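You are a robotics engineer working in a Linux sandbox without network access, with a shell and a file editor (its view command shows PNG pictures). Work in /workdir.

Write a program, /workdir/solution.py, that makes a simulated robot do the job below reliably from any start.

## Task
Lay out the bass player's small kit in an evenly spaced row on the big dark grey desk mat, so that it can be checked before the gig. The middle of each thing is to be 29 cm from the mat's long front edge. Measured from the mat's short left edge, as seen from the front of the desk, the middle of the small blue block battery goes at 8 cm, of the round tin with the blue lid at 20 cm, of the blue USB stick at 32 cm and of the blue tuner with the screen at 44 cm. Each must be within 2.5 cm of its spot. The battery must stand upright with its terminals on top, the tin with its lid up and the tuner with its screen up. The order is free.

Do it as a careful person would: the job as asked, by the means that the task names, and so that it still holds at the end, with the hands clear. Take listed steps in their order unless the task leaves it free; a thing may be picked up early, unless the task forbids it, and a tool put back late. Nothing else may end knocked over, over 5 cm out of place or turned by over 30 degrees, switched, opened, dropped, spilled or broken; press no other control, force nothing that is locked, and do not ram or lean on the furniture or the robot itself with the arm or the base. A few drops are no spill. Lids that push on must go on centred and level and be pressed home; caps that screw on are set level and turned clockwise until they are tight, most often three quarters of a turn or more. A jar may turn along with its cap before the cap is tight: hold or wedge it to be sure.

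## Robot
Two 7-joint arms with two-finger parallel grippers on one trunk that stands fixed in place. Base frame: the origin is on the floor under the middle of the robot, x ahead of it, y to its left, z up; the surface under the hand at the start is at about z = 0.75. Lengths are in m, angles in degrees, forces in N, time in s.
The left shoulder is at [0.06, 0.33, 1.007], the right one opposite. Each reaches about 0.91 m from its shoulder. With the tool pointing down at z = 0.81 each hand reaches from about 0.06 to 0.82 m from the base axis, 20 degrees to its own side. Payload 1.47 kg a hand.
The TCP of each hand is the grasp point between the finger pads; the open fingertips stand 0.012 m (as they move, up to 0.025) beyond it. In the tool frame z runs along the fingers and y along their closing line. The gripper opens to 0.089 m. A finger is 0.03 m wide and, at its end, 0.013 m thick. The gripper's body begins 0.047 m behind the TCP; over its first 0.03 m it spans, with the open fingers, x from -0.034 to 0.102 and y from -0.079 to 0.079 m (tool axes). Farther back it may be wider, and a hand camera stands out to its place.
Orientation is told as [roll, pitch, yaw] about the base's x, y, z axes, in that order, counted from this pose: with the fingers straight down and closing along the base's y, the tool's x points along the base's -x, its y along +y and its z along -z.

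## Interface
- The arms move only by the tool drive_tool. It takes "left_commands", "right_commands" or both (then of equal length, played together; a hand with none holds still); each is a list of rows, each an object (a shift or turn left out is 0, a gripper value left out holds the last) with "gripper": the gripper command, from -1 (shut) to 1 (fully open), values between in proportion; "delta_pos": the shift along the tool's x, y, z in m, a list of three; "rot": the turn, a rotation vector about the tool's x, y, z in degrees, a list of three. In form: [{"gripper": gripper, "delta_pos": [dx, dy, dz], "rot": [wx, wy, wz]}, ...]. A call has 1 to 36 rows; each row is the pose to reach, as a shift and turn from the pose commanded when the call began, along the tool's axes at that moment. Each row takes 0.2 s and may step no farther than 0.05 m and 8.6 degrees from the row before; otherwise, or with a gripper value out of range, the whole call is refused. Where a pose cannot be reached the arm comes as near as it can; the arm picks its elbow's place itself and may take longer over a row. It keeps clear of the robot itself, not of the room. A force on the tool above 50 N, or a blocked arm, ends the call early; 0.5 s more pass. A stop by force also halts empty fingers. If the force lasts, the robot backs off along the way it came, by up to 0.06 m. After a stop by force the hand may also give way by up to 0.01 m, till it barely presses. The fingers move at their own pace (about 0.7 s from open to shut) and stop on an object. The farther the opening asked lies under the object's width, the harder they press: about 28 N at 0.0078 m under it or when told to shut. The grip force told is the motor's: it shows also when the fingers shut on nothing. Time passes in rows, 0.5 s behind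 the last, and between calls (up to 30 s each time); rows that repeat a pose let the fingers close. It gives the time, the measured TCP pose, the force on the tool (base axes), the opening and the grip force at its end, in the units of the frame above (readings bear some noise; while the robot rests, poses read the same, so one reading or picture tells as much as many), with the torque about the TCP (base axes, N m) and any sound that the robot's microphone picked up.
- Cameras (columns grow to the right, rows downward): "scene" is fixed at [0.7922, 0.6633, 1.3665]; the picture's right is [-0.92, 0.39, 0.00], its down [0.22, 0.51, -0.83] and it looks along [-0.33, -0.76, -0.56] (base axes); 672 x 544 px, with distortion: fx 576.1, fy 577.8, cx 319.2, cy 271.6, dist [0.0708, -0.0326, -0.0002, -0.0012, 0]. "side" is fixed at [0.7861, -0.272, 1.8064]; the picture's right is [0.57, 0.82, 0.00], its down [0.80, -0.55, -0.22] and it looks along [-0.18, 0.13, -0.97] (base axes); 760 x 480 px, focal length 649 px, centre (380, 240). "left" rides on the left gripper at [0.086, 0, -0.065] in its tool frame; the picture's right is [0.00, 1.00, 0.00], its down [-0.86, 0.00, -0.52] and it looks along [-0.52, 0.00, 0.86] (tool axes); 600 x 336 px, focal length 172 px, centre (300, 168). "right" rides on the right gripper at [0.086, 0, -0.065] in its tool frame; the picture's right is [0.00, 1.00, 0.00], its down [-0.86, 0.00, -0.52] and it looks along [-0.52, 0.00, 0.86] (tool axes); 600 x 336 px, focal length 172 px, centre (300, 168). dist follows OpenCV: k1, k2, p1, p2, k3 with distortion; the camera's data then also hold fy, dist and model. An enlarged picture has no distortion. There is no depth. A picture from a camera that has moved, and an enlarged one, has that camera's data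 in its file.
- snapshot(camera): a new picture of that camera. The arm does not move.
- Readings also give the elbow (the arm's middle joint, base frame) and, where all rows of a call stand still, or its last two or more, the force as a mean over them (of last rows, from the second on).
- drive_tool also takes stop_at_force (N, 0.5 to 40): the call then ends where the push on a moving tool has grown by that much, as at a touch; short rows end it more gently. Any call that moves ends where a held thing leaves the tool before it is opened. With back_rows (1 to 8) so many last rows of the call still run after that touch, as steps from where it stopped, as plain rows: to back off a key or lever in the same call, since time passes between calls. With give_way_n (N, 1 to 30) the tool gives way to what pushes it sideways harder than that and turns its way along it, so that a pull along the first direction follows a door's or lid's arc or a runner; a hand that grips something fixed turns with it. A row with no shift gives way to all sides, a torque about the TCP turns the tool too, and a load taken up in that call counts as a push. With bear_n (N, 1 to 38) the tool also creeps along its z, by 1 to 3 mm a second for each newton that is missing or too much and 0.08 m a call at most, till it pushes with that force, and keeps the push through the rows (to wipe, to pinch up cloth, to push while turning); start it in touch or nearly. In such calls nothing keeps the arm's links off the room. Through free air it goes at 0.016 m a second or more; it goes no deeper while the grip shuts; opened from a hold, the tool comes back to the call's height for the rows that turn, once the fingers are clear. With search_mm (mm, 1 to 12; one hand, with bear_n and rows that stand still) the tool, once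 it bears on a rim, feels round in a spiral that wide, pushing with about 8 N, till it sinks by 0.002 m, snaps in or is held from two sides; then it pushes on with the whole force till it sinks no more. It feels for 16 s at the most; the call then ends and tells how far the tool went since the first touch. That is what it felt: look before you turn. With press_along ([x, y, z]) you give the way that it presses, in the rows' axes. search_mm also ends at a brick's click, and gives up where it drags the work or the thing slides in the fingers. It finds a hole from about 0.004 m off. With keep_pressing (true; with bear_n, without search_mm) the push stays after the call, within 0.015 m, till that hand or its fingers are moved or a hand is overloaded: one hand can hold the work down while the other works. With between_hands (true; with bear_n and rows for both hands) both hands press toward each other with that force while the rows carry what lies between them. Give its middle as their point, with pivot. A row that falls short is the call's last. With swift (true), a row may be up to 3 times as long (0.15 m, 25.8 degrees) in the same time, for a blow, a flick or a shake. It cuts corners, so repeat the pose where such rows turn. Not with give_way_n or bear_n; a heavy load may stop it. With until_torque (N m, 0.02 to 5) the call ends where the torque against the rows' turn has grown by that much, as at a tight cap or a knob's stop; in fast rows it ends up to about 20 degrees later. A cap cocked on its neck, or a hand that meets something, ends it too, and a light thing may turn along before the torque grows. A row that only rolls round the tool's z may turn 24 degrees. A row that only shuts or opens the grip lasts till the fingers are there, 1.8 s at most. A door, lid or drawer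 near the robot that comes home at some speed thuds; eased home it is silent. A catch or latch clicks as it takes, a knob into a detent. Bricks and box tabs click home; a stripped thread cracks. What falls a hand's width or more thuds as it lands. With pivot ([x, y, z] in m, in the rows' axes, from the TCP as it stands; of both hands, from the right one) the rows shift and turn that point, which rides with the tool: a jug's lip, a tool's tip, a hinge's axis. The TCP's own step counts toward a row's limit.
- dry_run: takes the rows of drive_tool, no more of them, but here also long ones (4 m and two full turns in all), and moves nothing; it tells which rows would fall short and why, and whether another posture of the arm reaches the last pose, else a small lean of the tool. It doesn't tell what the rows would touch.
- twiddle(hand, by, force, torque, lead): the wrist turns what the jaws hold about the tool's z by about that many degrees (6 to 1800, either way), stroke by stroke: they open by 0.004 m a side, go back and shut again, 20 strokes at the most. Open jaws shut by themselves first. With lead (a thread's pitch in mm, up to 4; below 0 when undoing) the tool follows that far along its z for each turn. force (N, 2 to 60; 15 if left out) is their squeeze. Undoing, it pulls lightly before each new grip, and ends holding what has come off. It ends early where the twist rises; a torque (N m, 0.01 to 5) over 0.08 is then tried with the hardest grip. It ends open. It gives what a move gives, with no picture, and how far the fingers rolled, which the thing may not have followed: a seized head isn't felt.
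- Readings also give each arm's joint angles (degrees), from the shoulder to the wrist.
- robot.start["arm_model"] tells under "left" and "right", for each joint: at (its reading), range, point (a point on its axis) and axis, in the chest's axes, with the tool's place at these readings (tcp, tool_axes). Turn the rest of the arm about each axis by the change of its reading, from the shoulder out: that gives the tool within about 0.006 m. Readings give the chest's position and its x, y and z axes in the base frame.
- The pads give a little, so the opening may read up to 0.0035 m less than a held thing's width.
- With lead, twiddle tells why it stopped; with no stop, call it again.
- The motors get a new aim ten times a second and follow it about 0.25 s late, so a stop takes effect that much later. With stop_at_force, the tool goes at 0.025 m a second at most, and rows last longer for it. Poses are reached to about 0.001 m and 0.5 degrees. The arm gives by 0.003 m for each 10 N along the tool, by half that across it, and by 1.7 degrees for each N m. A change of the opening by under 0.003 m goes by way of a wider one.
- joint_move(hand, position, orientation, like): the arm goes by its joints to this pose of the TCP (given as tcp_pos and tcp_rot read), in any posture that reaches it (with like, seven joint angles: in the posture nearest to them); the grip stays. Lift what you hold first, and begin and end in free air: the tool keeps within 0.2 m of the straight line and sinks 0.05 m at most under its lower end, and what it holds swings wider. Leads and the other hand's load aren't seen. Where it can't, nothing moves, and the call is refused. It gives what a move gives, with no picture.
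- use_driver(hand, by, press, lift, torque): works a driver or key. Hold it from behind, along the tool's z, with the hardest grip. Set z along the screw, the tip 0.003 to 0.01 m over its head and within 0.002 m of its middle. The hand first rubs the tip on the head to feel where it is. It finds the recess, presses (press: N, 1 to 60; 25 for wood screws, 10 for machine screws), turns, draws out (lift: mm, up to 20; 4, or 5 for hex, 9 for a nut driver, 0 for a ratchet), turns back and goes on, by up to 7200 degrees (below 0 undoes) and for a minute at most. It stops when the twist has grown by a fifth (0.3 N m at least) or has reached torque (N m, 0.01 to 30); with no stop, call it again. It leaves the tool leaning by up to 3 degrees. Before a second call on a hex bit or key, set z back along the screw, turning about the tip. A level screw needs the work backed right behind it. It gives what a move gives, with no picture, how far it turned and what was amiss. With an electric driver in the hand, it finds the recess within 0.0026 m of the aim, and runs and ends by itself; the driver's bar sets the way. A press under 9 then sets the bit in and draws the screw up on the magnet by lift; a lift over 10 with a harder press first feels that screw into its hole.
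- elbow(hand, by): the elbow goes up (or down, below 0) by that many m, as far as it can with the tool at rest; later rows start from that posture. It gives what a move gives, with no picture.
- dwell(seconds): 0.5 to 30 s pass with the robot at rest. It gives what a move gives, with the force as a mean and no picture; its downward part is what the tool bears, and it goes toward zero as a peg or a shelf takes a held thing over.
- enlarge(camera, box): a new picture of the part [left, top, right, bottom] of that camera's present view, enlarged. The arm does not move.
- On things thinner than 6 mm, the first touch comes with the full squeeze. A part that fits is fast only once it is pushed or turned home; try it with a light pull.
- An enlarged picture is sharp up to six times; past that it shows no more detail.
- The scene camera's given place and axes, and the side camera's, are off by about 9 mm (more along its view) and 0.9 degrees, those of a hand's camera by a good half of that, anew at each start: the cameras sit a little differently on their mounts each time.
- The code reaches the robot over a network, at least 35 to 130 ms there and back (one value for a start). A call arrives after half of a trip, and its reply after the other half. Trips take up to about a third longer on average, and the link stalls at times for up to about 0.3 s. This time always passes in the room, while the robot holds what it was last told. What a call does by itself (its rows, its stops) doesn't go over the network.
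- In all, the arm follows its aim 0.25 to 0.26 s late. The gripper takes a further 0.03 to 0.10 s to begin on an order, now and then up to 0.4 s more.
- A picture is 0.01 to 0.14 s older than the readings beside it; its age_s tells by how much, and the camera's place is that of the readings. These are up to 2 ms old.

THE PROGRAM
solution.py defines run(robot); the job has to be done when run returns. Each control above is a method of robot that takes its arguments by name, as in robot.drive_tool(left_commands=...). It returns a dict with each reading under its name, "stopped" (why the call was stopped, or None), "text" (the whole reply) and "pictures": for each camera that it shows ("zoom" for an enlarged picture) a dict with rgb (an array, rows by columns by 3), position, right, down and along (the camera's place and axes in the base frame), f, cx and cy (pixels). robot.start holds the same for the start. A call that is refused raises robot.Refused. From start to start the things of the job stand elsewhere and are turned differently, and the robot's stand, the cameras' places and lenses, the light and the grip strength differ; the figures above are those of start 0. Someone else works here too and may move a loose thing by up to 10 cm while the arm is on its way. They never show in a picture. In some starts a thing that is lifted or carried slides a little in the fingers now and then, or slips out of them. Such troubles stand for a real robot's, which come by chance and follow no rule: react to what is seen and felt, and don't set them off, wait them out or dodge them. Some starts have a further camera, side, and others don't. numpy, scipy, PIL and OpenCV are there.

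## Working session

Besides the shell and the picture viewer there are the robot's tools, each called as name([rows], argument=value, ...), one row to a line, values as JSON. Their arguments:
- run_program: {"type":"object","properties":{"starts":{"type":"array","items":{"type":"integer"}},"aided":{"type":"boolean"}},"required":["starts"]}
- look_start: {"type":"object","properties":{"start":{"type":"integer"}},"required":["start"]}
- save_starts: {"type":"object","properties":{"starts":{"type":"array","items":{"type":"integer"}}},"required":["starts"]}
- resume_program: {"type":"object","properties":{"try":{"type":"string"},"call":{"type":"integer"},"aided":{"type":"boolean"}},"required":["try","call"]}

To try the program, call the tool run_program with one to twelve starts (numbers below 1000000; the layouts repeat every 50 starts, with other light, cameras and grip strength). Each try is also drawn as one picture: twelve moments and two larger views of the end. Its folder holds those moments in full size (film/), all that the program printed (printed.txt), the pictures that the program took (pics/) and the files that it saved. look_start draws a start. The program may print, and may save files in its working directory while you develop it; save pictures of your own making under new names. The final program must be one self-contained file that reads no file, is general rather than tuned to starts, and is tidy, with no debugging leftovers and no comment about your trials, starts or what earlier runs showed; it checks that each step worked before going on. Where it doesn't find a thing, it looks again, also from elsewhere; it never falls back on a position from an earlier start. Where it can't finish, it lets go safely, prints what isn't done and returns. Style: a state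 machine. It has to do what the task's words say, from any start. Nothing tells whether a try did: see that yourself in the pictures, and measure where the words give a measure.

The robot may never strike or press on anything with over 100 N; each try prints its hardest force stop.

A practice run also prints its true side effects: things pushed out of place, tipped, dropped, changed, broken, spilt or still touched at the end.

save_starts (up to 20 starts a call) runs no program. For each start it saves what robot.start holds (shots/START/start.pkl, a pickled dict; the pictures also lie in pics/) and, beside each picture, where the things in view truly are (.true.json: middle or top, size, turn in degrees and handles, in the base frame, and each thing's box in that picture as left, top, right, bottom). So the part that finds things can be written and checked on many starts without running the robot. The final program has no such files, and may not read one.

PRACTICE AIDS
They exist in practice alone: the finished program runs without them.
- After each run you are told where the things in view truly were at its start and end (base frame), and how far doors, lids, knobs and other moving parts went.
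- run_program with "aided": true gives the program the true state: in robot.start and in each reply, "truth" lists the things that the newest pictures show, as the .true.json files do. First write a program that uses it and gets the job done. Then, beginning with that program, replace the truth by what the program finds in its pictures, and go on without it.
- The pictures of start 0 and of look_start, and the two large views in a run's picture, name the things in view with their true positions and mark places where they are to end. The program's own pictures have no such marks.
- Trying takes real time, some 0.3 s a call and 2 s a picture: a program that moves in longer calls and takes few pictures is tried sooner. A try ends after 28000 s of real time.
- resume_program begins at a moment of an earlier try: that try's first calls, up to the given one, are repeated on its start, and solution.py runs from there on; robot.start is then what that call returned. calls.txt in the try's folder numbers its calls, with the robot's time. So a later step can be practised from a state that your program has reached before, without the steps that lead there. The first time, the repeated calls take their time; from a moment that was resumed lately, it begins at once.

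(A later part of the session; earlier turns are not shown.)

View /workdir/runs/014_start14/film.png

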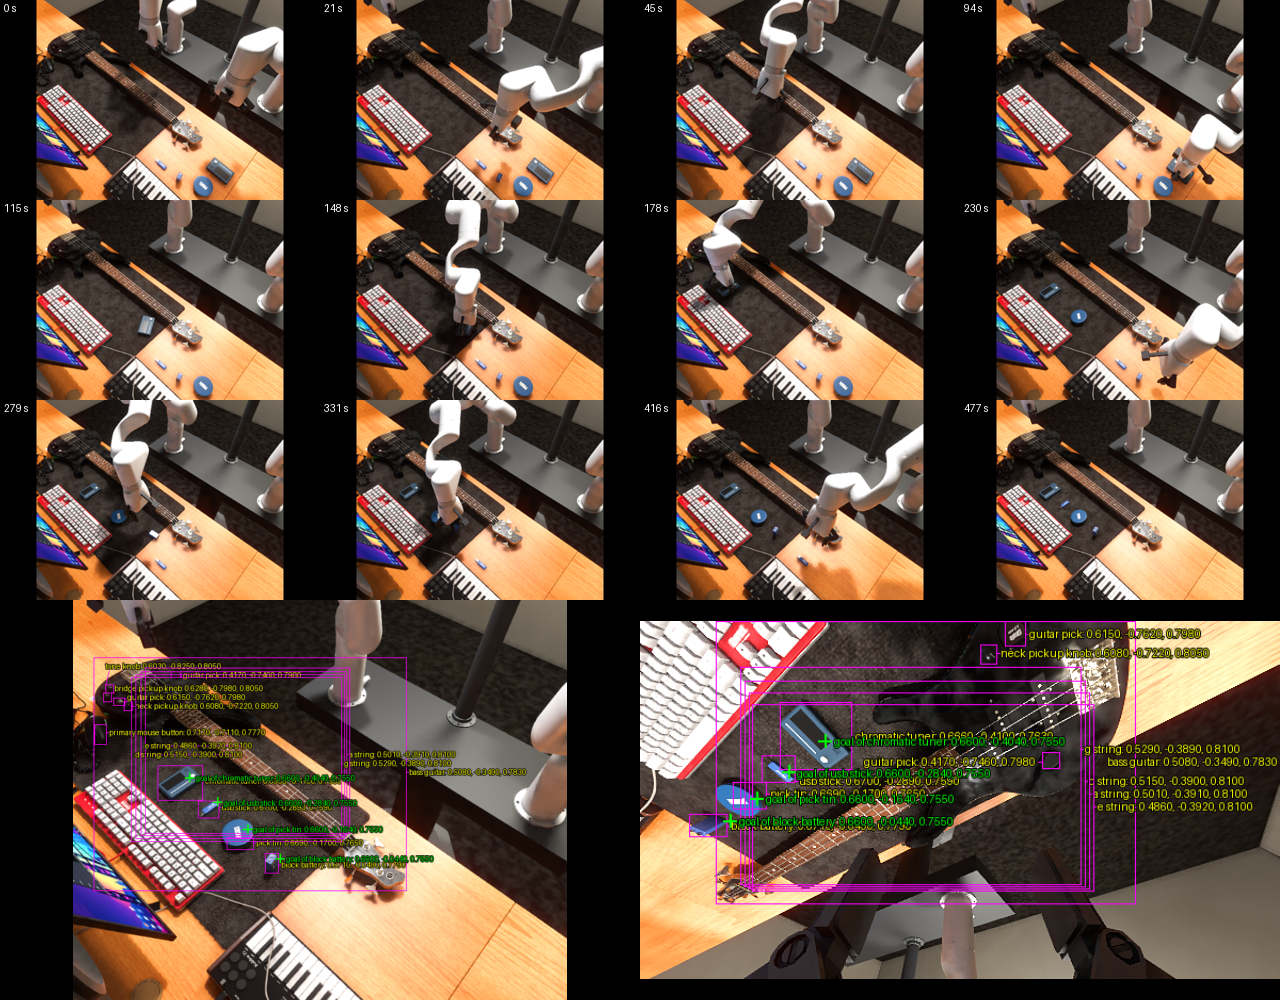

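run_program(starts=[15,16,17,18,19,20,21,23,24,25], aided=true)

```text
start 15: the program ran to its end; ended at 300 s after 159 calls; force stops 0; side effects: none; picture: runs/015_start15/film.png
truly, at the start (base frame, m): block battery middle [0.63, 0.2, 0.774], turned -90.0 degrees; desk mat top [0.61, -0.25, 0.755], turned -90.0 degrees; pick tin middle [0.6, 0.32, 0.76], turned -90.0 degrees; usb stick middle [0.648, 0.112, 0.754], turned -90.0 degrees; chromatic tuner middle [0.458, 0.316, 0.758], turned -90.0 degrees; a tuning key middle [0.419, 0.151, 0.773], turned to -0.0 degrees (shut 0.0, open 540.0); e string middle [0.436, -0.392, 0.81], slid to -0.0 (shut 0.0, open 0.002); a string middle [0.451, -0.391, 0.81], slid to -0.0 (shut 0.0, open 0.002); e tuning key middle [0.408, 0.099, 0.773], turned to -0.0 degrees (shut 0.0, open 540.0); d string middle [0.465, -0.39, 0.81], slid to 0.0 (shut 0.0, open 0.002); d tuning key middle [0.506, 0.162, 0.773], turned to 0.0 degrees (shut 0.0, open 540.0); g string middle [0.479, -0.389, 0.81], slid to 0.0 (shut 0.0, open 0.002); g tuning key middle [0.519, 0.107, 0.773], turned to 0.0 degrees (shut 0.0, open 540.0); tuner power button middle [0.444, 0.282, 0.77], slid to -0.0 (shut 0.0, open 0.002); ribbed desk mat middle [0.572, -0.372, 0.752], turned -91.0 degrees; pick tin lid middle [0.6, 0.32, 0.769], turned -90.0 degrees
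truly, at the end (base frame, m): block battery middle [0.62, -0.048, 0.779], turned 178.0 degrees; desk mat top [0.61, -0.25, 0.755], turned -90.0 degrees; pick tin middle [0.619, -0.168, 0.765], turned -136.0 degrees; usb stick middle [0.619, -0.288, 0.759], turned 179.0 degrees; chromatic tuner middle [0.616, -0.407, 0.763], turned 179.0 degrees; neck pickup knob middle [0.558, -0.722, 0.805], turned to 300.0 degrees (shut 0.0, open 300.0); bass guitar middle [0.458, -0.349, 0.783], turned -91.0 degrees; guitar pick middle [0.565, -0.762, 0.798], turned 90.0 degrees; bridge pickup knob middle [0.578, -0.798, 0.805], turned to 300.0 degrees (shut 0.0, open 300.0); pick middle [0.601, 0.685, 0.751], turned 112.0 degrees; tone knob middle [0.553, -0.825, 0.805], turned to 300.0 degrees (shut 0.0, open 300.0); guitar pick middle [0.367, -0.746, 0.798], turned -160.0 degrees; primary mouse button middle [0.667, -0.711, 0.777], slid to -0.0 (shut 0.0, open 0.001); pick middle [0.635, 0.708, 0.751], turned 9.0 degrees; g string middle [0.479, -0.389, 0.81], slid to 0.0 (shut 0.0, open 0.002); d string middle [0.465, -0.39, 0.81], slid to 0.0 (shut 0.0, open 0.002)
truly, parts that move: a tuning key turns from 0 (shut) to 540 (open) degrees: -0 at the start, -0 to -0 on the way, -0 at the end; e string slides from 0 (shut) to 2 (open) mm: -0 at the start, -0 to -0 on the way, -0 at the end; a string slides from 0 (shut) to 2 (open) mm: -0 at the start, -0 to -0 on the way, -0 at the end; e tuning key turns from 0 (shut) to 540 (open) degrees: -0 at the start, -0 to -0 on the way, -0 at the end; d string slides from 0 (shut) to 2 (open) mm: 0 at the start, 0 to 0 on the way, 0 at the end; d tuning key turns from 0 (shut) to 540 (open) degrees: 0 at the start, 0 to 0 on the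 way, 0 at the end; g string slides from 0 (shut) to 2 (open) mm: 0 at the start, 0 to 0 on the way, 0 at the end; g tuning key turns from 0 (shut) to 540 (open) degrees: 0 at the start, 0 to 0 on the way, 0 at the end
SLIDE: the fingertips did not come to rest on the USB stick
The tuner is 43.6 cm from the mat's left edge and 28.5 cm from its front edge.
The USB stick is 31.7 cm from the mat's left edge and 28.6 cm from its front edge.
The tin is 19.7 cm from the mat's left edge and 28.4 cm from its front edge.
The battery is 7.8 cm from the mat's left edge and 28.2 cm from its front edge.

start 16: the program ran to its end; ended at 221 s after 113 calls; force stops 0; side effects: none; picture: runs/015_start16/film.png
truly, at the start (base frame, m): block battery middle [0.63, 0.15, 0.774], turned -90.0 degrees; desk mat top [0.61, -0.3, 0.755], turned -90.0 degrees; pick tin middle [0.6, 0.27, 0.76], turned -90.0 degrees; usb stick middle [0.63, 0.05, 0.754], turned -90.0 degrees; chromatic tuner middle [0.496, 0.279, 0.758], turned -90.0 degrees; a tuning key middle [0.419, 0.101, 0.773], turned to -0.0 degrees (shut 0.0, open 540.0); d tuning key middle [0.506, 0.112, 0.773], turned to 0.0 degrees (shut 0.0, open 540.0); tuner power button middle [0.482, 0.245, 0.77], slid to -0.0 (shut 0.0, open 0.002); e tuning key middle [0.408, 0.049, 0.773], turned to -0.0 degrees (shut 0.0, open 540.0); g tuning key middle [0.519, 0.057, 0.773], turned to 0.0 degrees (shut 0.0, open 540.0); pick tin lid middle [0.6, 0.27, 0.769], turned -90.0 degrees; bass a piano key middle [0.741, 0.175, 0.777], slid to -0.0 (shut 0.0, open 0.006); bass b piano key middle [0.741, 0.155, 0.777], slid to -0.0 (shut 0.0, open 0.006); bass g piano key middle [0.74, 0.195, 0.777], slid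 to -0.0 (shut 0.0, open 0.006); e string middle [0.436, -0.442, 0.81], slid to -0.0 (shut 0.0, open 0.002); treble c piano key middle [0.742, 0.14, 0.777], slid to -0.0 (shut 0.0, open 0.006)
truly, at the end (base frame, m): block battery middle [0.618, -0.099, 0.779], turned -1.0 degrees; desk mat top [0.61, -0.3, 0.755], turned -90.0 degrees; pick tin middle [0.615, -0.219, 0.765], turned -107.0 degrees; usb stick middle [0.613, -0.338, 0.759], turned 178.0 degrees; chromatic tuner middle [0.613, -0.458, 0.763], turned 179.0 degrees; bass guitar middle [0.458, -0.399, 0.783], turned -91.0 degrees; neck pickup knob middle [0.558, -0.772, 0.805], turned to 300.0 degrees (shut 0.0, open 300.0); g string middle [0.479, -0.439, 0.81], slid to 0.0 (shut 0.0, open 0.002); d string middle [0.465, -0.44, 0.81], slid to 0.0 (shut 0.0, open 0.002); a string middle [0.451, -0.441, 0.81], slid to -0.0 (shut 0.0, open 0.002); pick middle [0.601, 0.635, 0.751], turned 112.0 degrees; e string middle [0.436, -0.442, 0.81], slid to -0.0 (shut 0.0, open 0.002); guitar pick middle [0.565, -0.812, 0.798], turned 90.0 degrees; pick middle [0.635, 0.658, 0.751], turned 9.0 degrees; tuner power button middle [0.58, -0.444, 0.775], slid to -0.0 (shut 0.0, open 0.002); keypad full stop key middle [0.719, -0.573, 0.782], slid to -0.0 (shut 0.0, open 0.004)
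truly, parts that move: a tuning key turns from 0 (shut) to 540 (open) degrees: -0 at the start, -0 to -0 on the way, -0 at the end; d tuning key turns from 0 (shut) to 540 (open) degrees: 0 at the start, 0 to 0 on the way, 0 at the end; tuner power button slides from 0 (shut) to 2 (open) mm: -0 at the start, -0 to -0 on the way, -0 at the end; e tuning key turns from 0 (shut) to 540 (open) degrees: -0 at the start, -0 to -0 on the way, -0 at the end; g tuning key turns from 0 (shut) to 540 (open) degrees: 0 at the start, 0 to 0 on the way, 0 at the end; bass a piano key slides from 0 (shut) to 6 (open) mm: -0 at the start, -0 to -0 on the way, -0 at the end; bass b piano key slides from 0 (shut) to 6 (open) mm: -0 at the start, -0 to -0 on the way, -0 at the end; bass g piano key slides from 0 (shut) to 6 (open) mm: -0 at the start, -0 to -0 on the way, -0 at the end
The tuner is 43.6 cm from the mat's left edge and 28.5 cm from its front edge.
The USB stick is 31.5 cm from the mat's left edge and 28.1 cm from its front edge.
The tin is 19.8 cm from the mat's left edge and 28.2 cm from its front edge.
The battery is 7.8 cm from the mat's left edge and 28.2 cm from its front edge.

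start 17: the program ran to its end; ended at 351 s after 191 calls; force stops 0; side effects: none; picture: runs/015_start17/film.png
truly, at the start (base frame, m): block battery middle [0.642, 0.246, 0.774], turned 107.0 degrees; desk mat top [0.61, -0.25, 0.755], turned -90.0 degrees; pick tin middle [0.6, 0.32, 0.76], turned -90.0 degrees; usb stick middle [0.63, 0.1, 0.754], turned -90.0 degrees; chromatic tuner middle [0.506, 0.333, 0.758], turned -90.0 degrees; a tuning key middle [0.419, 0.151, 0.773], turned to -0.0 degrees (shut 0.0, open 540.0); d tuning key middle [0.506, 0.162, 0.773], turned to 0.0 degrees (shut 0.0, open 540.0); e tuning key middle [0.408, 0.099, 0.773], turned to -0.0 degrees (shut 0.0, open 540.0); tuner power button middle [0.492, 0.299, 0.77], slid to -0.0 (shut 0.0, open 0.002); g tuning key middle [0.519, 0.107, 0.773], turned to 0.0 degrees (shut 0.0, open 540.0); e string middle [0.436, -0.392, 0.81], slid to -0.0 (shut 0.0, open 0.002); pick tin lid middle [0.6, 0.32, 0.769], turned -90.0 degrees; a string middle [0.451, -0.391, 0.81], slid to -0.0 (shut 0.0, open 0.002); d string middle [0.465, -0.39, 0.81], slid to 0.0 (shut 0.0, open 0.002); g string middle [0.479, -0.389, 0.81], slid to 0.0 (shut 0.0, open 0.002); bass b piano key middle [0.741, 0.206, 0.777], slid to -0.0 (shut 0.0, open 0.006)
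truly, at the end (base frame, m): block battery middle [0.62, -0.048, 0.779], turned 13.0 degrees; desk mat top [0.61, -0.25, 0.755], turned -90.0 degrees; pick tin middle [0.62, -0.168, 0.765], turned -106.0 degrees; usb stick middle [0.618, -0.288, 0.759], turned 179.0 degrees; chromatic tuner middle [0.618, -0.407, 0.763], turned 179.0 degrees; neck pickup knob middle [0.558, -0.722, 0.805], turned to 300.0 degrees (shut 0.0, open 300.0); bass guitar middle [0.459, -0.349, 0.783], turned -91.0 degrees; guitar pick middle [0.565, -0.762, 0.798], turned 90.0 degrees; bridge pickup knob middle [0.578, -0.798, 0.805], turned to 300.0 degrees (shut 0.0, open 300.0); pick middle [0.601, 0.686, 0.751], turned 112.0 degrees; tone knob middle [0.553, -0.825, 0.805], turned to 300.0 degrees (shut 0.0, open 300.0); guitar pick middle [0.367, -0.746, 0.798], turned -160.0 degrees; primary mouse button middle [0.667, -0.711, 0.777], slid to -0.0 (shut 0.0, open 0.001); scroll wheel middle [0.68, -0.714, 0.777], turned to 0.0 degrees (shut 0.0, open 360.0); pick middle [0.635, 0.709, 0.751], turned 9.0 degrees; g string middle [0.479, -0.389, 0.81], slid to 0.0 (shut 0.0, open 0.002)
truly, parts that move: a tuning key turns from 0 (shut) to 540 (open) degrees: -0 at the start, -0 to -0 on the way, -0 at the end; d tuning key turns from 0 (shut) to 540 (open) degrees: 0 at the start, 0 to 0 on the way, 0 at the end; e tuning key turns from 0 (shut) to 540 (open) degrees: -0 at the start, -0 to -0 on the way, -0 at the end; tuner power button slides from 0 (shut) to 2 (open) mm: -0 at the start, -0 to -0 on the way, -0 at the end; g tuning key turns from 0 (shut) to 540 (open) degrees: 0 at the start, 0 to 0 on the way, 0 at the end; e string slides from 0 (shut) to 2 (open) mm: -0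 at the start, -0 to -0 on the way, -0 at the end; a string slides from 0 (shut) to 2 (open) mm: -0 at the start, -0 to -0 on the way, -0 at the end; d string slides from 0 (shut) to 2 (open) mm: 0 at the start, 0 to 0 on the way, 0 at the end
CARRY: the tuner has slipped
CARRY: the USB stick has slipped
The tuner is 43.6 cm from the mat's left edge and 28.7 cm from its front edge.
The USB stick is 31.7 cm from the mat's left edge and 28.5 cm from its front edge.
The tin is 19.7 cm from the mat's left edge and 28.5 cm from its front edge.
The battery is 7.7 cm from the mat's left edge and 28.2 cm from its front edge.

start 18: the program ran to its end; ended at 294 s after 155 calls; force stops 0; side effects: none; picture: runs/015_start18/film.png
truly, at the start (base frame, m): block battery middle [0.672, 0.244, 0.774], turned -79.0 degrees; desk mat top [0.66, -0.25, 0.755], turned -90.0 degrees; pick tin middle [0.65, 0.32, 0.76], turned -90.0 degrees; usb stick middle [0.68, 0.1, 0.754], turned -90.0 degrees; chromatic tuner middle [0.558, 0.309, 0.758], turned -90.0 degrees; e string middle [0.486, -0.392, 0.81], slid to -0.0 (shut 0.0, open 0.002); a string middle [0.501, -0.391, 0.81], slid to -0.0 (shut 0.0, open 0.002); d string middle [0.515, -0.39, 0.81], slid to 0.0 (shut 0.0, open 0.002); g string middle [0.529, -0.389, 0.81], slid to 0.0 (shut 0.0, open 0.002); e tuning key middle [0.458, 0.099, 0.773], turned to -0.0 degrees (shut 0.0, open 540.0); ribbed desk mat middle [0.622, -0.372, 0.752], turned -91.0 degrees; g tuning key middle [0.569, 0.107, 0.773], turned to 0.0 degrees (shut 0.0, open 540.0); a tuning key middle [0.469, 0.151, 0.773], turned to -0.0 degrees (shut 0.0, open 540.0); alt key middle [0.769, -0.183, 0.782], slid to -0.0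 (shut 0.0, open 0.004); system key middle [0.769, -0.159, 0.782], slid to -0.0 (shut 0.0, open 0.004); control key middle [0.769, -0.135, 0.782], slid to -0.0 (shut 0.0, open 0.004)
truly, at the end (base frame, m): block battery middle [0.674, -0.049, 0.779], turned -1.0 degrees; desk mat top [0.66, -0.25, 0.755], turned -90.0 degrees; pick tin middle [0.67, -0.17, 0.765], turned -77.0 degrees; usb stick middle [0.669, -0.29, 0.759], turned 179.0 degrees; chromatic tuner middle [0.668, -0.409, 0.763], turned 179.0 degrees; bass guitar middle [0.508, -0.349, 0.783], turned -91.0 degrees; neck pickup knob middle [0.608, -0.722, 0.805], turned to 300.0 degrees (shut 0.0, open 300.0); guitar pick middle [0.417, -0.746, 0.798], turned -160.0 degrees; guitar pick middle [0.615, -0.762, 0.798], turned 90.0 degrees; bridge pickup knob middle [0.628, -0.798, 0.805], turned to 300.0 degrees (shut 0.0, open 300.0); tone knob middle [0.603, -0.825, 0.805], turned to 300.0 degrees (shut 0.0, open 300.0); d string middle [0.515, -0.39, 0.81], slid to 0.0 (shut 0.0, open 0.002); a string middle [0.501, -0.391, 0.81], slid to -0.0 (shut 0.0, open 0.002); pick middle [0.651, 0.685, 0.751], turned 112.0 degrees; g string middle [0.529, -0.389, 0.81], slid to 0.0 (shut 0.0, open 0.002); e string middle [0.486, -0.392, 0.81], slid to -0.0 (shut 0.0, open 0.002)
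truly, parts that move: e string slides from 0 (shut) to 2 (open) mm: -0 at the start, -0 to -0 on the way, -0 at the end; a string slides from 0 (shut) to 2 (open) mm: -0 at the start, -0 to -0 on the way, -0 at the end; d string slides from 0 (shut) to 2 (open) mm: 0 at the start, 0 to 0 on the way, 0 at the end; g string slides from 0 (shut) to 2 (open) mm: 0 at the start, 0 to 0 on the way, 0 at the end; e tuning key turns from 0 (shut) to 540 (open) degrees: -0 at the start, -0 to -0 on the way, -0 at the end; g tuning key turns from 0 (shut) to 540 (open) degrees: 0 at the start, 0 to 0 on the way, 0 at the end; a tuning key turns from 0 (shut) to 540 (open) degrees: -0 at the start, -0 to -0 on the way, -0 at the end; alt key slides from 0 (shut) to 4 (open) mm: -0 at the start, -0 to -0 on the way, -0 at the end
The tuner is 43.7 cm from the mat's left edge and 28.7 cm from its front edge.
The USB stick is 31.9 cm from the mat's left edge and 28.5 cm from its front edge.
The tin is 19.8 cm from the mat's left edge and 28.4 cm from its front edge.
The battery is 7.8 cm from the mat's left edge and 28.5 cm from its front edge.

start 19: the program ran to its end; ended at 360 s after 201 calls; force stops 0; side effects: none; picture: runs/015_start19/film.png
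truly, at the start (base frame, m): block battery middle [0.683, 0.291, 0.774], turned 93.0 degrees; desk mat top [0.66, -0.2, 0.755], turned -90.0 degrees; pick tin middle [0.65, 0.37, 0.76], turned -90.0 degrees; usb stick middle [0.68, 0.15, 0.754], turned -90.0 degrees; chromatic tuner middle [0.496, 0.353, 0.758], turned -90.0 degrees; e string middle [0.486, -0.342, 0.81], slid to -0.0 (shut 0.0, open 0.002); a string middle [0.501, -0.341, 0.81], slid to -0.0 (shut 0.0, open 0.002); d string middle [0.515, -0.34, 0.81], slid to 0.0 (shut 0.0, open 0.002); g string middle [0.529, -0.339, 0.81], slid to 0.0 (shut 0.0, open 0.002); e tuning key middle [0.458, 0.149, 0.773], turned to -0.0 degrees (shut 0.0, open 540.0); ribbed desk mat middle [0.622, -0.322, 0.752], turned -91.0 degrees; g tuning key middle [0.569, 0.157, 0.773], turned to 0.0 degrees (shut 0.0, open 540.0); system key middle [0.769, -0.109, 0.782], slid to -0.0 (shut 0.0, open 0.004); alt key middle [0.769, -0.133, 0.782], slid to -0.0 (shut 0.0, open 0.004); control key middle [0.769, -0.085, 0.782], slid to -0.0 (shut 0.0, open 0.004); a tuning key middle [0.469, 0.201, 0.773], turned to -0.0 degrees (shut 0.0, open 540.0)
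truly, at the end (base frame, m): block battery middle [0.669, 0.001, 0.779], turned -1.0 degrees; desk mat top [0.66, -0.2, 0.755], turned -90.0 degrees; pick tin middle [0.669, -0.12, 0.765], turned -76.0 degrees; usb stick middle [0.669, -0.238, 0.759], turned 179.0 degrees; chromatic tuner middle [0.668, -0.36, 0.763], turned 179.0 degrees; neck pickup knob middle [0.608, -0.672, 0.805], turned to 300.0 degrees (shut 0.0, open 300.0); bass guitar middle [0.508, -0.299, 0.783], turned -91.0 degrees; guitar pick middle [0.417, -0.696, 0.798], turned -160.0 degrees; guitar pick middle [0.615, -0.712, 0.798], turned 90.0 degrees; bridge pickup knob middle [0.628, -0.748, 0.805], turned to 300.0 degrees (shut 0.0, open 300.0); tone knob middle [0.603, -0.775, 0.805], turned to 300.0 degrees (shut 0.0, open 300.0); primary mouse button middle [0.717, -0.661, 0.777], slid to -0.0 (shut 0.0, open 0.001); pick middle [0.651, 0.735, 0.751], turned 112.0 degrees; scroll wheel middle [0.73, -0.664, 0.777], turned to 0.0 degrees (shut 0.0, open 360.0); computer mouse middle [0.716, -0.692, 0.774], turned 64.0 degrees; secondary mouse button middle [0.74, -0.672, 0.777], slid to -0.0 (shut 0.0, open 0.001)
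truly, parts that move: e string slides from 0 (shut) to 2 (open) mm: -0 at the start, -0 to -0 on the way, -0 at the end; a string slides from 0 (shut) to 2 (open) mm: -0 at the start, -0 to -0 on the way, -0 at the end; d string slides from 0 (shut) to 2 (open) mm: 0 at the start, 0 to 0 on the way, 0 at the end; g string slides from 0 (shut) to 2 (open) mm: 0 at the start, 0 to 0 on the way, 0 at the end; e tuning key turns from 0 (shut) to 540 (open) degrees: -0 at the start, -0 to -0 on the way, -0 at the end; g tuning key turns from 0 (shut) to 540 (open) degrees: 0 at the start, 0 to 0 on the way, 0 at the end; system key slides from 0 (shut) to 4 (open) mm: -0 at the start, -0 to -0 on the way, -0 at the end; alt key slides from 0 (shut) to 4 (open) mm: -0 at the start, -0 to -0 on the way, -0 at the end
CARRY: the tuner has slipped
CARRY: stopped in row 11 (right hand): the held thing left the tool; the commanded pose is now the measured one
The tuner is 43.9 cm from the mat's left edge and 28.7 cm from its front edge.
The USB stick is 31.7 cm from the mat's left edge and 28.5 cm from its front edge.
The tin is 19.8 cm from the mat's left edge and 28.3 cm from its front edge.
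The battery is 7.8 cm from the mat's left edge and 28.1 cm from its front edge.

start 20: the program ran to its end; ended at 254 s after 135 calls; force stops 0; side effects: none; picture: runs/015_start20/film.png
truly, at the start (base frame, m): block battery middle [0.698, 0.238, 0.774], turned -4.0 degrees; desk mat top [0.66, -0.25, 0.755], turned -90.0 degrees; pick tin middle [0.65, 0.32, 0.76], turned -90.0 degrees; usb stick middle [0.68, 0.1, 0.754], turned -90.0 degrees; chromatic tuner middle [0.519, 0.32, 0.758], turned -90.0 degrees; e string middle [0.486, -0.392, 0.81], slid to -0.0 (shut 0.0, open 0.002); a string middle [0.501, -0.391, 0.81], slid to -0.0 (shut 0.0, open 0.002); d string middle [0.515, -0.39, 0.81], slid to 0.0 (shut 0.0, open 0.002); g string middle [0.529, -0.389, 0.81], slid to 0.0 (shut 0.0, open 0.002); pick middle [0.651, 0.685, 0.751], turned 112.0 degrees; ribbed desk mat middle [0.622, -0.372, 0.752], turned -91.0 degrees; tuner power button middle [0.505, 0.286, 0.77], slid to -0.0 (shut 0.0, open 0.002); pick middle [0.685, 0.708, 0.751], turned 9.0 degrees; e tuning key middle [0.458, 0.099, 0.773], turned to -0.0 degrees (shut 0.0, open 540.0)
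truly, at the end (base frame, m): block battery middle [0.671, -0.049, 0.779], turned -1.0 degrees; desk mat top [0.66, -0.25, 0.755], turned -90.0 degrees; pick tin middle [0.67, -0.169, 0.765], turned -106.0 degrees; usb stick middle [0.671, -0.289, 0.759], turned 179.0 degrees; chromatic tuner middle [0.669, -0.41, 0.763], turned -151.0 degrees; bass guitar middle [0.508, -0.349, 0.783], turned -91.0 degrees; neck pickup knob middle [0.608, -0.722, 0.805], turned to 300.0 degrees (shut 0.0, open 300.0); guitar pick middle [0.417, -0.746, 0.798], turned -160.0 degrees; guitar pick middle [0.615, -0.762, 0.798], turned 90.0 degrees; bridge pickup knob middle [0.628, -0.798, 0.805], turned to 300.0 degrees (shut 0.0, open 300.0); tone knob middle [0.603, -0.825, 0.805], turned to 300.0 degrees (shut 0.0, open 300.0); a string middle [0.501, -0.391, 0.81], slid to -0.0 (shut 0.0, open 0.002); d string middle [0.515, -0.39, 0.81], slid to 0.0 (shut 0.0, open 0.002); pick middle [0.651, 0.685, 0.751], turned 112.0 degrees; e string middle [0.486, -0.392, 0.81], slid to -0.0 (shut 0.0, open 0.002); g string middle [0.529, -0.389, 0.81], slid to 0.0 (shut 0.0, open 0.002)
truly, parts that move: e string slides from 0 (shut) to 2 (open) mm: -0 at the start, -0 to -0 on the way, -0 at the end; a string slides from 0 (shut) to 2 (open) mm: -0 at the start, -0 to -0 on the way, -0 at the end; d string slides from 0 (shut) to 2 (open) mm: 0 at the start, 0 to 0 on the way, 0 at the end; g string slides from 0 (shut) to 2 (open) mm: 0 at the start, 0 to 0 on the way, 0 at the end; tuner power button slides from 0 (shut) to 2 (open) mm: -0 at the start, -0 to -0 on the way, -0 at the end; e tuning key turns from 0 (shut) to 540 (open) degrees: -0 at the start, -0 to -0 on the way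, -0 at the end; neck pickup knob turns from 0 (shut) to 300 (open) degrees: 300 at the start, 300 to 300 on the way, 300 at the end; bridge pickup knob turns from 0 (shut) to 300 (open) degrees: 300 at the start, 300 to 300 on the way, 300 at the end
The tuner is 43.9 cm from the mat's left edge and 28.9 cm from its front edge.
The USB stick is 31.8 cm from the mat's left edge and 28.8 cm from its front edge.
The tin is 19.7 cm from the mat's left edge and 28.4 cm from its front edge.
The battery is 7.8 cm from the mat's left edge and 28.2 cm from its front edge.

start 21: the program ran to its end; ended at 300 s after 166 calls; force stops 0; side effects: none; picture: runs/015_start21/film.png
truly, at the start (base frame, m): block battery middle [0.675, 0.198, 0.774], turned -127.0 degrees; desk mat top [0.66, -0.3, 0.755], turned -90.0 degrees; pick tin middle [0.65, 0.27, 0.76], turned -90.0 degrees; usb stick middle [0.68, 0.05, 0.754], turned -90.0 degrees; chromatic tuner middle [0.522, 0.283, 0.758], turned -90.0 degrees; e string middle [0.486, -0.442, 0.81], slid to -0.0 (shut 0.0, open 0.002); a string middle [0.501, -0.441, 0.81], slid to -0.0 (shut 0.0, open 0.002); d string middle [0.515, -0.44, 0.81], slid to 0.0 (shut 0.0, open 0.002); g string middle [0.529, -0.439, 0.81], slid to 0.0 (shut 0.0, open 0.002); pick middle [0.651, 0.635, 0.751], turned 112.0 degrees; e tuning key middle [0.458, 0.049, 0.773], turned to -0.0 degrees (shut 0.0, open 540.0); pick middle [0.685, 0.658, 0.751], turned 9.0 degrees; slop bowl middle [0.67, 0.805, 0.779], turned -90.0 degrees; ribbed desk mat middle [0.622, -0.422, 0.752], turned -91.0 degrees; g tuning key middle [0.569, 0.057, 0.773], turned to 0.0 degrees (shut 0.0, open 540.0); a tuning key middle [0.469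, 0.101, 0.773], turned to -0.0 degrees (shut 0.0, open 540.0)
truly, at the end (base frame, m): block battery middle [0.678, -0.099, 0.779], turned 179.0 degrees; desk mat top [0.66, -0.3, 0.755], turned -90.0 degrees; pick tin middle [0.671, -0.219, 0.765], turned -77.0 degrees; usb stick middle [0.671, -0.34, 0.759], turned 179.0 degrees; chromatic tuner middle [0.668, -0.46, 0.763], turned 179.0 degrees; bass guitar middle [0.508, -0.399, 0.783], turned -91.0 degrees; d string middle [0.515, -0.44, 0.81], slid to 0.0 (shut 0.0, open 0.002); a string middle [0.501, -0.441, 0.81], slid to -0.0 (shut 0.0, open 0.002); g string middle [0.529, -0.439, 0.81], slid to 0.0 (shut 0.0, open 0.002); e string middle [0.486, -0.442, 0.81], slid to -0.0 (shut 0.0, open 0.002); neck pickup knob middle [0.608, -0.772, 0.805], turned to 300.0 degrees (shut 0.0, open 300.0); guitar pick middle [0.417, -0.796, 0.798], turned -160.0 degrees; pick middle [0.651, 0.635, 0.751], turned 112.0 degrees; tuner power button middle [0.634, -0.446, 0.775], slid to -0.0 (shut 0.0, open 0.002); pick middle [0.685, 0.658, 0.751], turned 9.0 degrees; primary mouse button middle [0.717, -0.761, 0.777], slid to -0.0 (shut 0.0, open 0.001)
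truly, parts that move: e string slides from 0 (shut) to 2 (open) mm: -0 at the start, -0 to -0 on the way, -0 at the end; a string slides from 0 (shut) to 2 (open) mm: -0 at the start, -0 to -0 on the way, -0 at the end; d string slides from 0 (shut) to 2 (open) mm: 0 at the start, 0 to 0 on the way, 0 at the end; g string slides from 0 (shut) to 2 (open) mm: 0 at the start, 0 to 0 on the way, 0 at the end; e tuning key turns from 0 (shut) to 540 (open) degrees: -0 at the start, -0 to -0 on the way, -0 at the end; g tuning key turns from 0 (shut) to 540 (open) degrees: 0 at the start, 0 to 0 on the way, 0 at the end; a tuning key turns from 0 (shut) to 540 (open) degrees: -0 at the start, -0 to -0 on the way, -0 at the end; neck pickup knob turns from 0 (shut) to 300 (open) degrees: 300 at the start, 300 to 300 on the way, 300 at the end
CARRY: stopped in row 8 (left hand): the held thing left the tool; the commanded pose is now the measured one
The tuner is 43.9 cm from the mat's left edge and 28.6 cm from its front edge.
The USB stick is 31.8 cm from the mat's left edge and 28.8 cm from its front edge.
The tin is 19.7 cm from the mat's left edge and 28.5 cm from its front edge.
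The battery is 7.8 cm from the mat's left edge and 28.9 cm from its front edge.

start 23: the program ran to its end; ended at 332 s after 181 calls; force stops 0; side effects: none; picture: runs/015_start23/film.png
truly, at the start (base frame, m): block battery middle [0.693, 0.25, 0.774], turned -128.0 degrees; desk mat top [0.66, -0.25, 0.755], turned -90.0 degrees; pick tin middle [0.65, 0.32, 0.76], turned -90.0 degrees; usb stick middle [0.68, 0.1, 0.754], turned -90.0 degrees; chromatic tuner middle [0.557, 0.328, 0.758], turned -90.0 degrees; a tuning key middle [0.469, 0.151, 0.773], turned to -0.0 degrees (shut 0.0, open 540.0); e tuning key middle [0.458, 0.099, 0.773], turned to -0.0 degrees (shut 0.0, open 540.0); d tuning key middle [0.556, 0.162, 0.773], turned to 0.0 degrees (shut 0.0, open 540.0); g tuning key middle [0.569, 0.107, 0.773], turned to 0.0 degrees (shut 0.0, open 540.0); e string middle [0.486, -0.392, 0.81], slid to -0.0 (shut 0.0, open 0.002); a string middle [0.501, -0.391, 0.81], slid to -0.0 (shut 0.0, open 0.002); d string middle [0.515, -0.39, 0.81], slid to 0.0 (shut 0.0, open 0.002); g string middle [0.529, -0.389, 0.81], slid to 0.0 (shut 0.0, open 0.002); tuner power button middle [0.543, 0.294, 0.77], slid to -0.0 (shut 0.0, open 0.002); pick tin lid middle [0.65, 0.32, 0.769], turned -90.0 degrees; ribbed desk mat middle [0.622, -0.372, 0.752], turned -91.0 degrees
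truly, at the end (base frame, m): block battery middle [0.675, -0.047, 0.779], turned 180.0 degrees; desk mat top [0.66, -0.25, 0.755], turned -90.0 degrees; pick tin middle [0.67, -0.169, 0.765], turned -106.0 degrees; usb stick middle [0.67, -0.289, 0.759], turned 179.0 degrees; chromatic tuner middle [0.669, -0.41, 0.763], turned 178.0 degrees; bass guitar middle [0.508, -0.349, 0.783], turned -91.0 degrees; neck pickup knob middle [0.608, -0.722, 0.805], turned to 300.0 degrees (shut 0.0, open 300.0); guitar pick middle [0.417, -0.746, 0.798], turned -160.0 degrees; guitar pick middle [0.615, -0.762, 0.798], turned 90.0 degrees; bridge pickup knob middle [0.628, -0.798, 0.805], turned to 300.0 degrees (shut 0.0, open 300.0); tone knob middle [0.603, -0.825, 0.805], turned to 300.0 degrees (shut 0.0, open 300.0); a string middle [0.501, -0.391, 0.81], slid to -0.0 (shut 0.0, open 0.002); d string middle [0.515, -0.39, 0.81], slid to 0.0 (shut 0.0, open 0.002); e string middle [0.486, -0.392, 0.81], slid to -0.0 (shut 0.0, open 0.002); g string middle [0.529, -0.389, 0.81], slid to 0.0 (shut 0.0, open 0.002); primary mouse button middle [0.717, -0.711, 0.777], slid to -0.0 (shut 0.0, open 0.001)
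truly, parts that move: a tuning key turns from 0 (shut) to 540 (open) degrees: -0 at the start, -0 to -0 on the way, -0 at the end; e tuning key turns from 0 (shut) to 540 (open) degrees: -0 at the start, -0 to -0 on the way, -0 at the end; d tuning key turns from 0 (shut) to 540 (open) degrees: 0 at the start, 0 to 0 on the way, 0 at the end; g tuning key turns from 0 (shut) to 540 (open) degrees: 0 at the start, 0 to 0 on the way, 0 at the end; e string slides from 0 (shut) to 2 (open) mm: -0 at the start, -0 to -0 on the way, -0 at the end; a string slides from 0 (shut) to 2 (open) mm: -0 at the start, -0 to -0 on the way, -0 at the end; d string slides from 0 (shut) to 2 (open) mm: 0 at the start, 0 to 0 on the way, 0 at the end; g string slides from 0 (shut) to 2 (open) mm: 0 at the start, 0 to 0 on the way, 0 at the end
CARRY: the tuner has slipped
CARRY: stopped in row 5 (left hand): the held thing left the tool; the commanded pose is now the measured one
The tuner is 43.8 cm from the mat's left edge and 28.7 cm from its front edge.
The USB stick is 31.7 cm from the mat's left edge and 28.6 cm from its front edge.
The tin is 19.6 cm from the mat's left edge and 28.4 cm from its front edge.
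The battery is 7.5 cm from the mat's left edge and 28.5 cm from its front edge.

start 24: the program ran to its end; ended at 312 s after 175 calls; force stops 0; side effects: none; picture: runs/015_start24/film.png
truly, at the start (base frame, m): block battery middle [0.63, 0.25, 0.774], turned -90.0 degrees; desk mat top [0.61, -0.2, 0.755], turned -90.0 degrees; pick tin middle [0.6, 0.37, 0.76], turned -90.0 degrees; usb stick middle [0.63, 0.15, 0.754], turned -90.0 degrees; chromatic tuner middle [0.489, 0.368, 0.758], turned -90.0 degrees; a tuning key middle [0.419, 0.201, 0.773], turned to -0.0 degrees (shut 0.0, open 540.0); e tuning key middle [0.408, 0.149, 0.773], turned to -0.0 degrees (shut 0.0, open 540.0); d tuning key middle [0.506, 0.212, 0.773], turned to 0.0 degrees (shut 0.0, open 540.0); g tuning key middle [0.519, 0.157, 0.773], turned to 0.0 degrees (shut 0.0, open 540.0); tuner power button middle [0.475, 0.334, 0.77], slid to -0.0 (shut 0.0, open 0.002); d string middle [0.465, -0.34, 0.81], slid to 0.0 (shut 0.0, open 0.002); a string middle [0.451, -0.341, 0.81], slid to -0.0 (shut 0.0, open 0.002); g string middle [0.479, -0.339, 0.81], slid to 0.0 (shut 0.0, open 0.002); e string middle [0.436, -0.342, 0.81], slid to -0.0 (shut 0.0, open 0.002); pick tin lid middle [0.6, 0.37, 0.769], turned -90.0 degrees; system key middle [0.719, -0.109, 0.782], slid to -0.0 (shut 0.0, open 0.004)
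truly, at the end (base frame, m): block battery middle [0.62, 0.002, 0.779], turned 179.0 degrees; desk mat top [0.61, -0.2, 0.755], turned -90.0 degrees; pick tin middle [0.619, -0.118, 0.765], turned -136.0 degrees; usb stick middle [0.619, -0.239, 0.759], turned 179.0 degrees; chromatic tuner middle [0.619, -0.358, 0.763], turned 179.0 degrees; neck pickup knob middle [0.558, -0.672, 0.805], turned to 300.0 degrees (shut 0.0, open 300.0); guitar pick middle [0.565, -0.712, 0.798], turned 90.0 degrees; bridge pickup knob middle [0.578, -0.748, 0.805], turned to 300.0 degrees (shut 0.0, open 300.0); bass guitar middle [0.458, -0.299, 0.783], turned -91.0 degrees; tone knob middle [0.553, -0.775, 0.805], turned to 300.0 degrees (shut 0.0, open 300.0); guitar pick middle [0.367, -0.696, 0.798], turned -160.0 degrees; primary mouse button middle [0.667, -0.661, 0.777], slid to -0.0 (shut 0.0, open 0.001); scroll wheel middle [0.68, -0.664, 0.777], turned to 0.0 degrees (shut 0.0, open 360.0); secondary mouse button middle [0.69, -0.672, 0.777], slid to -0.0 (shut 0.0, open 0.001); computer mouse middle [0.666, -0.692, 0.774], turned 64.0 degrees; pick middle [0.601, 0.735, 0.751], turned 112.0 degrees
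truly, parts that move: a tuning key turns from 0 (shut) to 540 (open) degrees: -0 at the start, -0 to -0 on the way, -0 at the end; e tuning key turns from 0 (shut) to 540 (open) degrees: -0 at the start, -0 to -0 on the way, -0 at the end; d tuning key turns from 0 (shut) to 540 (open) degrees: 0 at the start, 0 to 0 on the way, 0 at the end; g tuning key turns from 0 (shut) to 540 (open) degrees: 0 at the start, 0 to 0 on the way, 0 at the end; tuner power button slides from 0 (shut) to 2 (open) mm: -0 at the start, -0 to -0 on the way, -0 at the end; d string slides from 0 (shut) to 2 (open) mm: 0 at the start, 0 to 0 on the way, 0 at the end; a string slides from 0 (shut) to 2 (open) mm: -0 at the start, -0 to -0 on the way, -0 at the end; g string slides from 0 (shut) to 2 (open) mm: 0 at the start, 0 to 0 on the way, 0 at the end
CARRY: stopped in row 8 (left hand): the held thing left the tool; the commanded pose is now the measured one
CARRY: stopped in row 11 (left hand): the held thing left the tool; the commanded pose is now the measured one
The tuner is 43.7 cm from the mat's left edge and 28.8 cm from its front edge.
The USB stick is 31.8 cm from the mat's left edge and 28.5 cm from its front edge.
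The tin is 19.7 cm from the mat's left edge and 28.3 cm from its front edge.
The battery is 7.7 cm from the mat's left edge and 28.2 cm from its front edge.

start 25: the program ran to its end; ended at 256 s after 131 calls; force stops 0; side effects: none; picture: runs/015_start25/film.png
truly, at the start (base frame, m): block battery middle [0.688, 0.18, 0.774], turned -14.0 degrees; desk mat top [0.66, -0.3, 0.755], turned -90.0 degrees; pick tin middle [0.65, 0.27, 0.76], turned -90.0 degrees; usb stick middle [0.68, 0.05, 0.754], turned -90.0 degrees; chromatic tuner middle [0.522, 0.267, 0.758], turned -90.0 degrees; a tuning key middle [0.469, 0.101, 0.773], turned to -0.0 degrees (shut 0.0, open 540.0); tuner power button middle [0.508, 0.233, 0.77], slid to -0.0 (shut 0.0, open 0.002); e tuning key middle [0.458, 0.049, 0.773], turned to -0.0 degrees (shut 0.0, open 540.0); e string middle [0.486, -0.442, 0.81], slid to -0.0 (shut 0.0, open 0.002); d tuning key middle [0.556, 0.112, 0.773], turned to 0.0 degrees (shut 0.0, open 540.0); a string middle [0.501, -0.441, 0.81], slid to -0.0 (shut 0.0, open 0.002); d string middle [0.515, -0.44, 0.81], slid to 0.0 (shut 0.0, open 0.002); g string middle [0.529, -0.439, 0.81], slid to 0.0 (shut 0.0, open 0.002); g tuning key middle [0.569, 0.057, 0.773], turned to 0.0 degrees (shut 0.0, open 540.0); pick tin lid middle [0.65, 0.27, 0.769], turned -90.0 degrees; ribbed desk mat middle [0.622, -0.422, 0.752], turned -91.0 degrees
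truly, at the end (base frame, m): block battery middle [0.67, -0.099, 0.779], turned -1.0 degrees; desk mat top [0.66, -0.3, 0.755], turned -90.0 degrees; pick tin middle [0.669, -0.219, 0.765], turned -77.0 degrees; usb stick middle [0.669, -0.339, 0.759], turned 179.0 degrees; chromatic tuner middle [0.669, -0.46, 0.763], turned 179.0 degrees; bass guitar middle [0.508, -0.399, 0.783], turned -91.0 degrees; d string middle [0.515, -0.44, 0.81], slid to 0.0 (shut 0.0, open 0.002); a string middle [0.501, -0.441, 0.81], slid to -0.0 (shut 0.0, open 0.002); g string middle [0.529, -0.439, 0.81], slid to 0.0 (shut 0.0, open 0.002); e string middle [0.486, -0.442, 0.81], slid to -0.0 (shut 0.0, open 0.002); neck pickup knob middle [0.608, -0.772, 0.805], turned to 300.0 degrees (shut 0.0, open 300.0); pick middle [0.651, 0.635, 0.751], turned 112.0 degrees; guitar pick middle [0.417, -0.796, 0.798], turned -160.0 degrees; guitar pick middle [0.615, -0.812, 0.798], turned 90.0 degrees; pick middle [0.685, 0.658, 0.751], turned 9.0 degrees; tuner power button middle [0.636, -0.445, 0.775], slid to -0.0 (shut 0.0, open 0.002)
truly, parts that move: a tuning key turns from 0 (shut) to 540 (open) degrees: -0 at the start, -0 to -0 on the way, -0 at the end; tuner power button slides from 0 (shut) to 2 (open) mm: -0 at the start, -0 to -0 on the way, -0 at the end; e tuning key turns from 0 (shut) to 540 (open) degrees: -0 at the start, -0 to -0 on the way, -0 at the end; e string slides from 0 (shut) to 2 (open) mm: -0 at the start, -0 to -0 on the way, -0 at the end; d tuning key turns from 0 (shut) to 540 (open) degrees: 0 at the start, 0 to 0 on the way, 0 at the end; a string slides from 0 (shut) to 2 (open) mm: -0 at the start, -0 to -0 on the way, -0 at the end; d string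 slides from 0 (shut) to 2 (open) mm: 0 at the start, 0 to 0 on the way, 0 at the end; g string slides from 0 (shut) to 2 (open) mm: 0 at the start, 0 to 0 on the way, 0 at the end
CARRY: stopped in row 12 (left hand): the held thing left the tool; the commanded pose is now the measured one
The tuner is 43.8 cm from the mat's left edge and 28.8 cm from its front edge.
The USB stick is 31.8 cm from the mat's left edge and 28.6 cm from its front edge.
The tin is 19.8 cm from the mat's left edge and 28.4 cm from its front edge.
The battery is 7.7 cm from the mat's left edge and 28.3 cm from its front edge.
```

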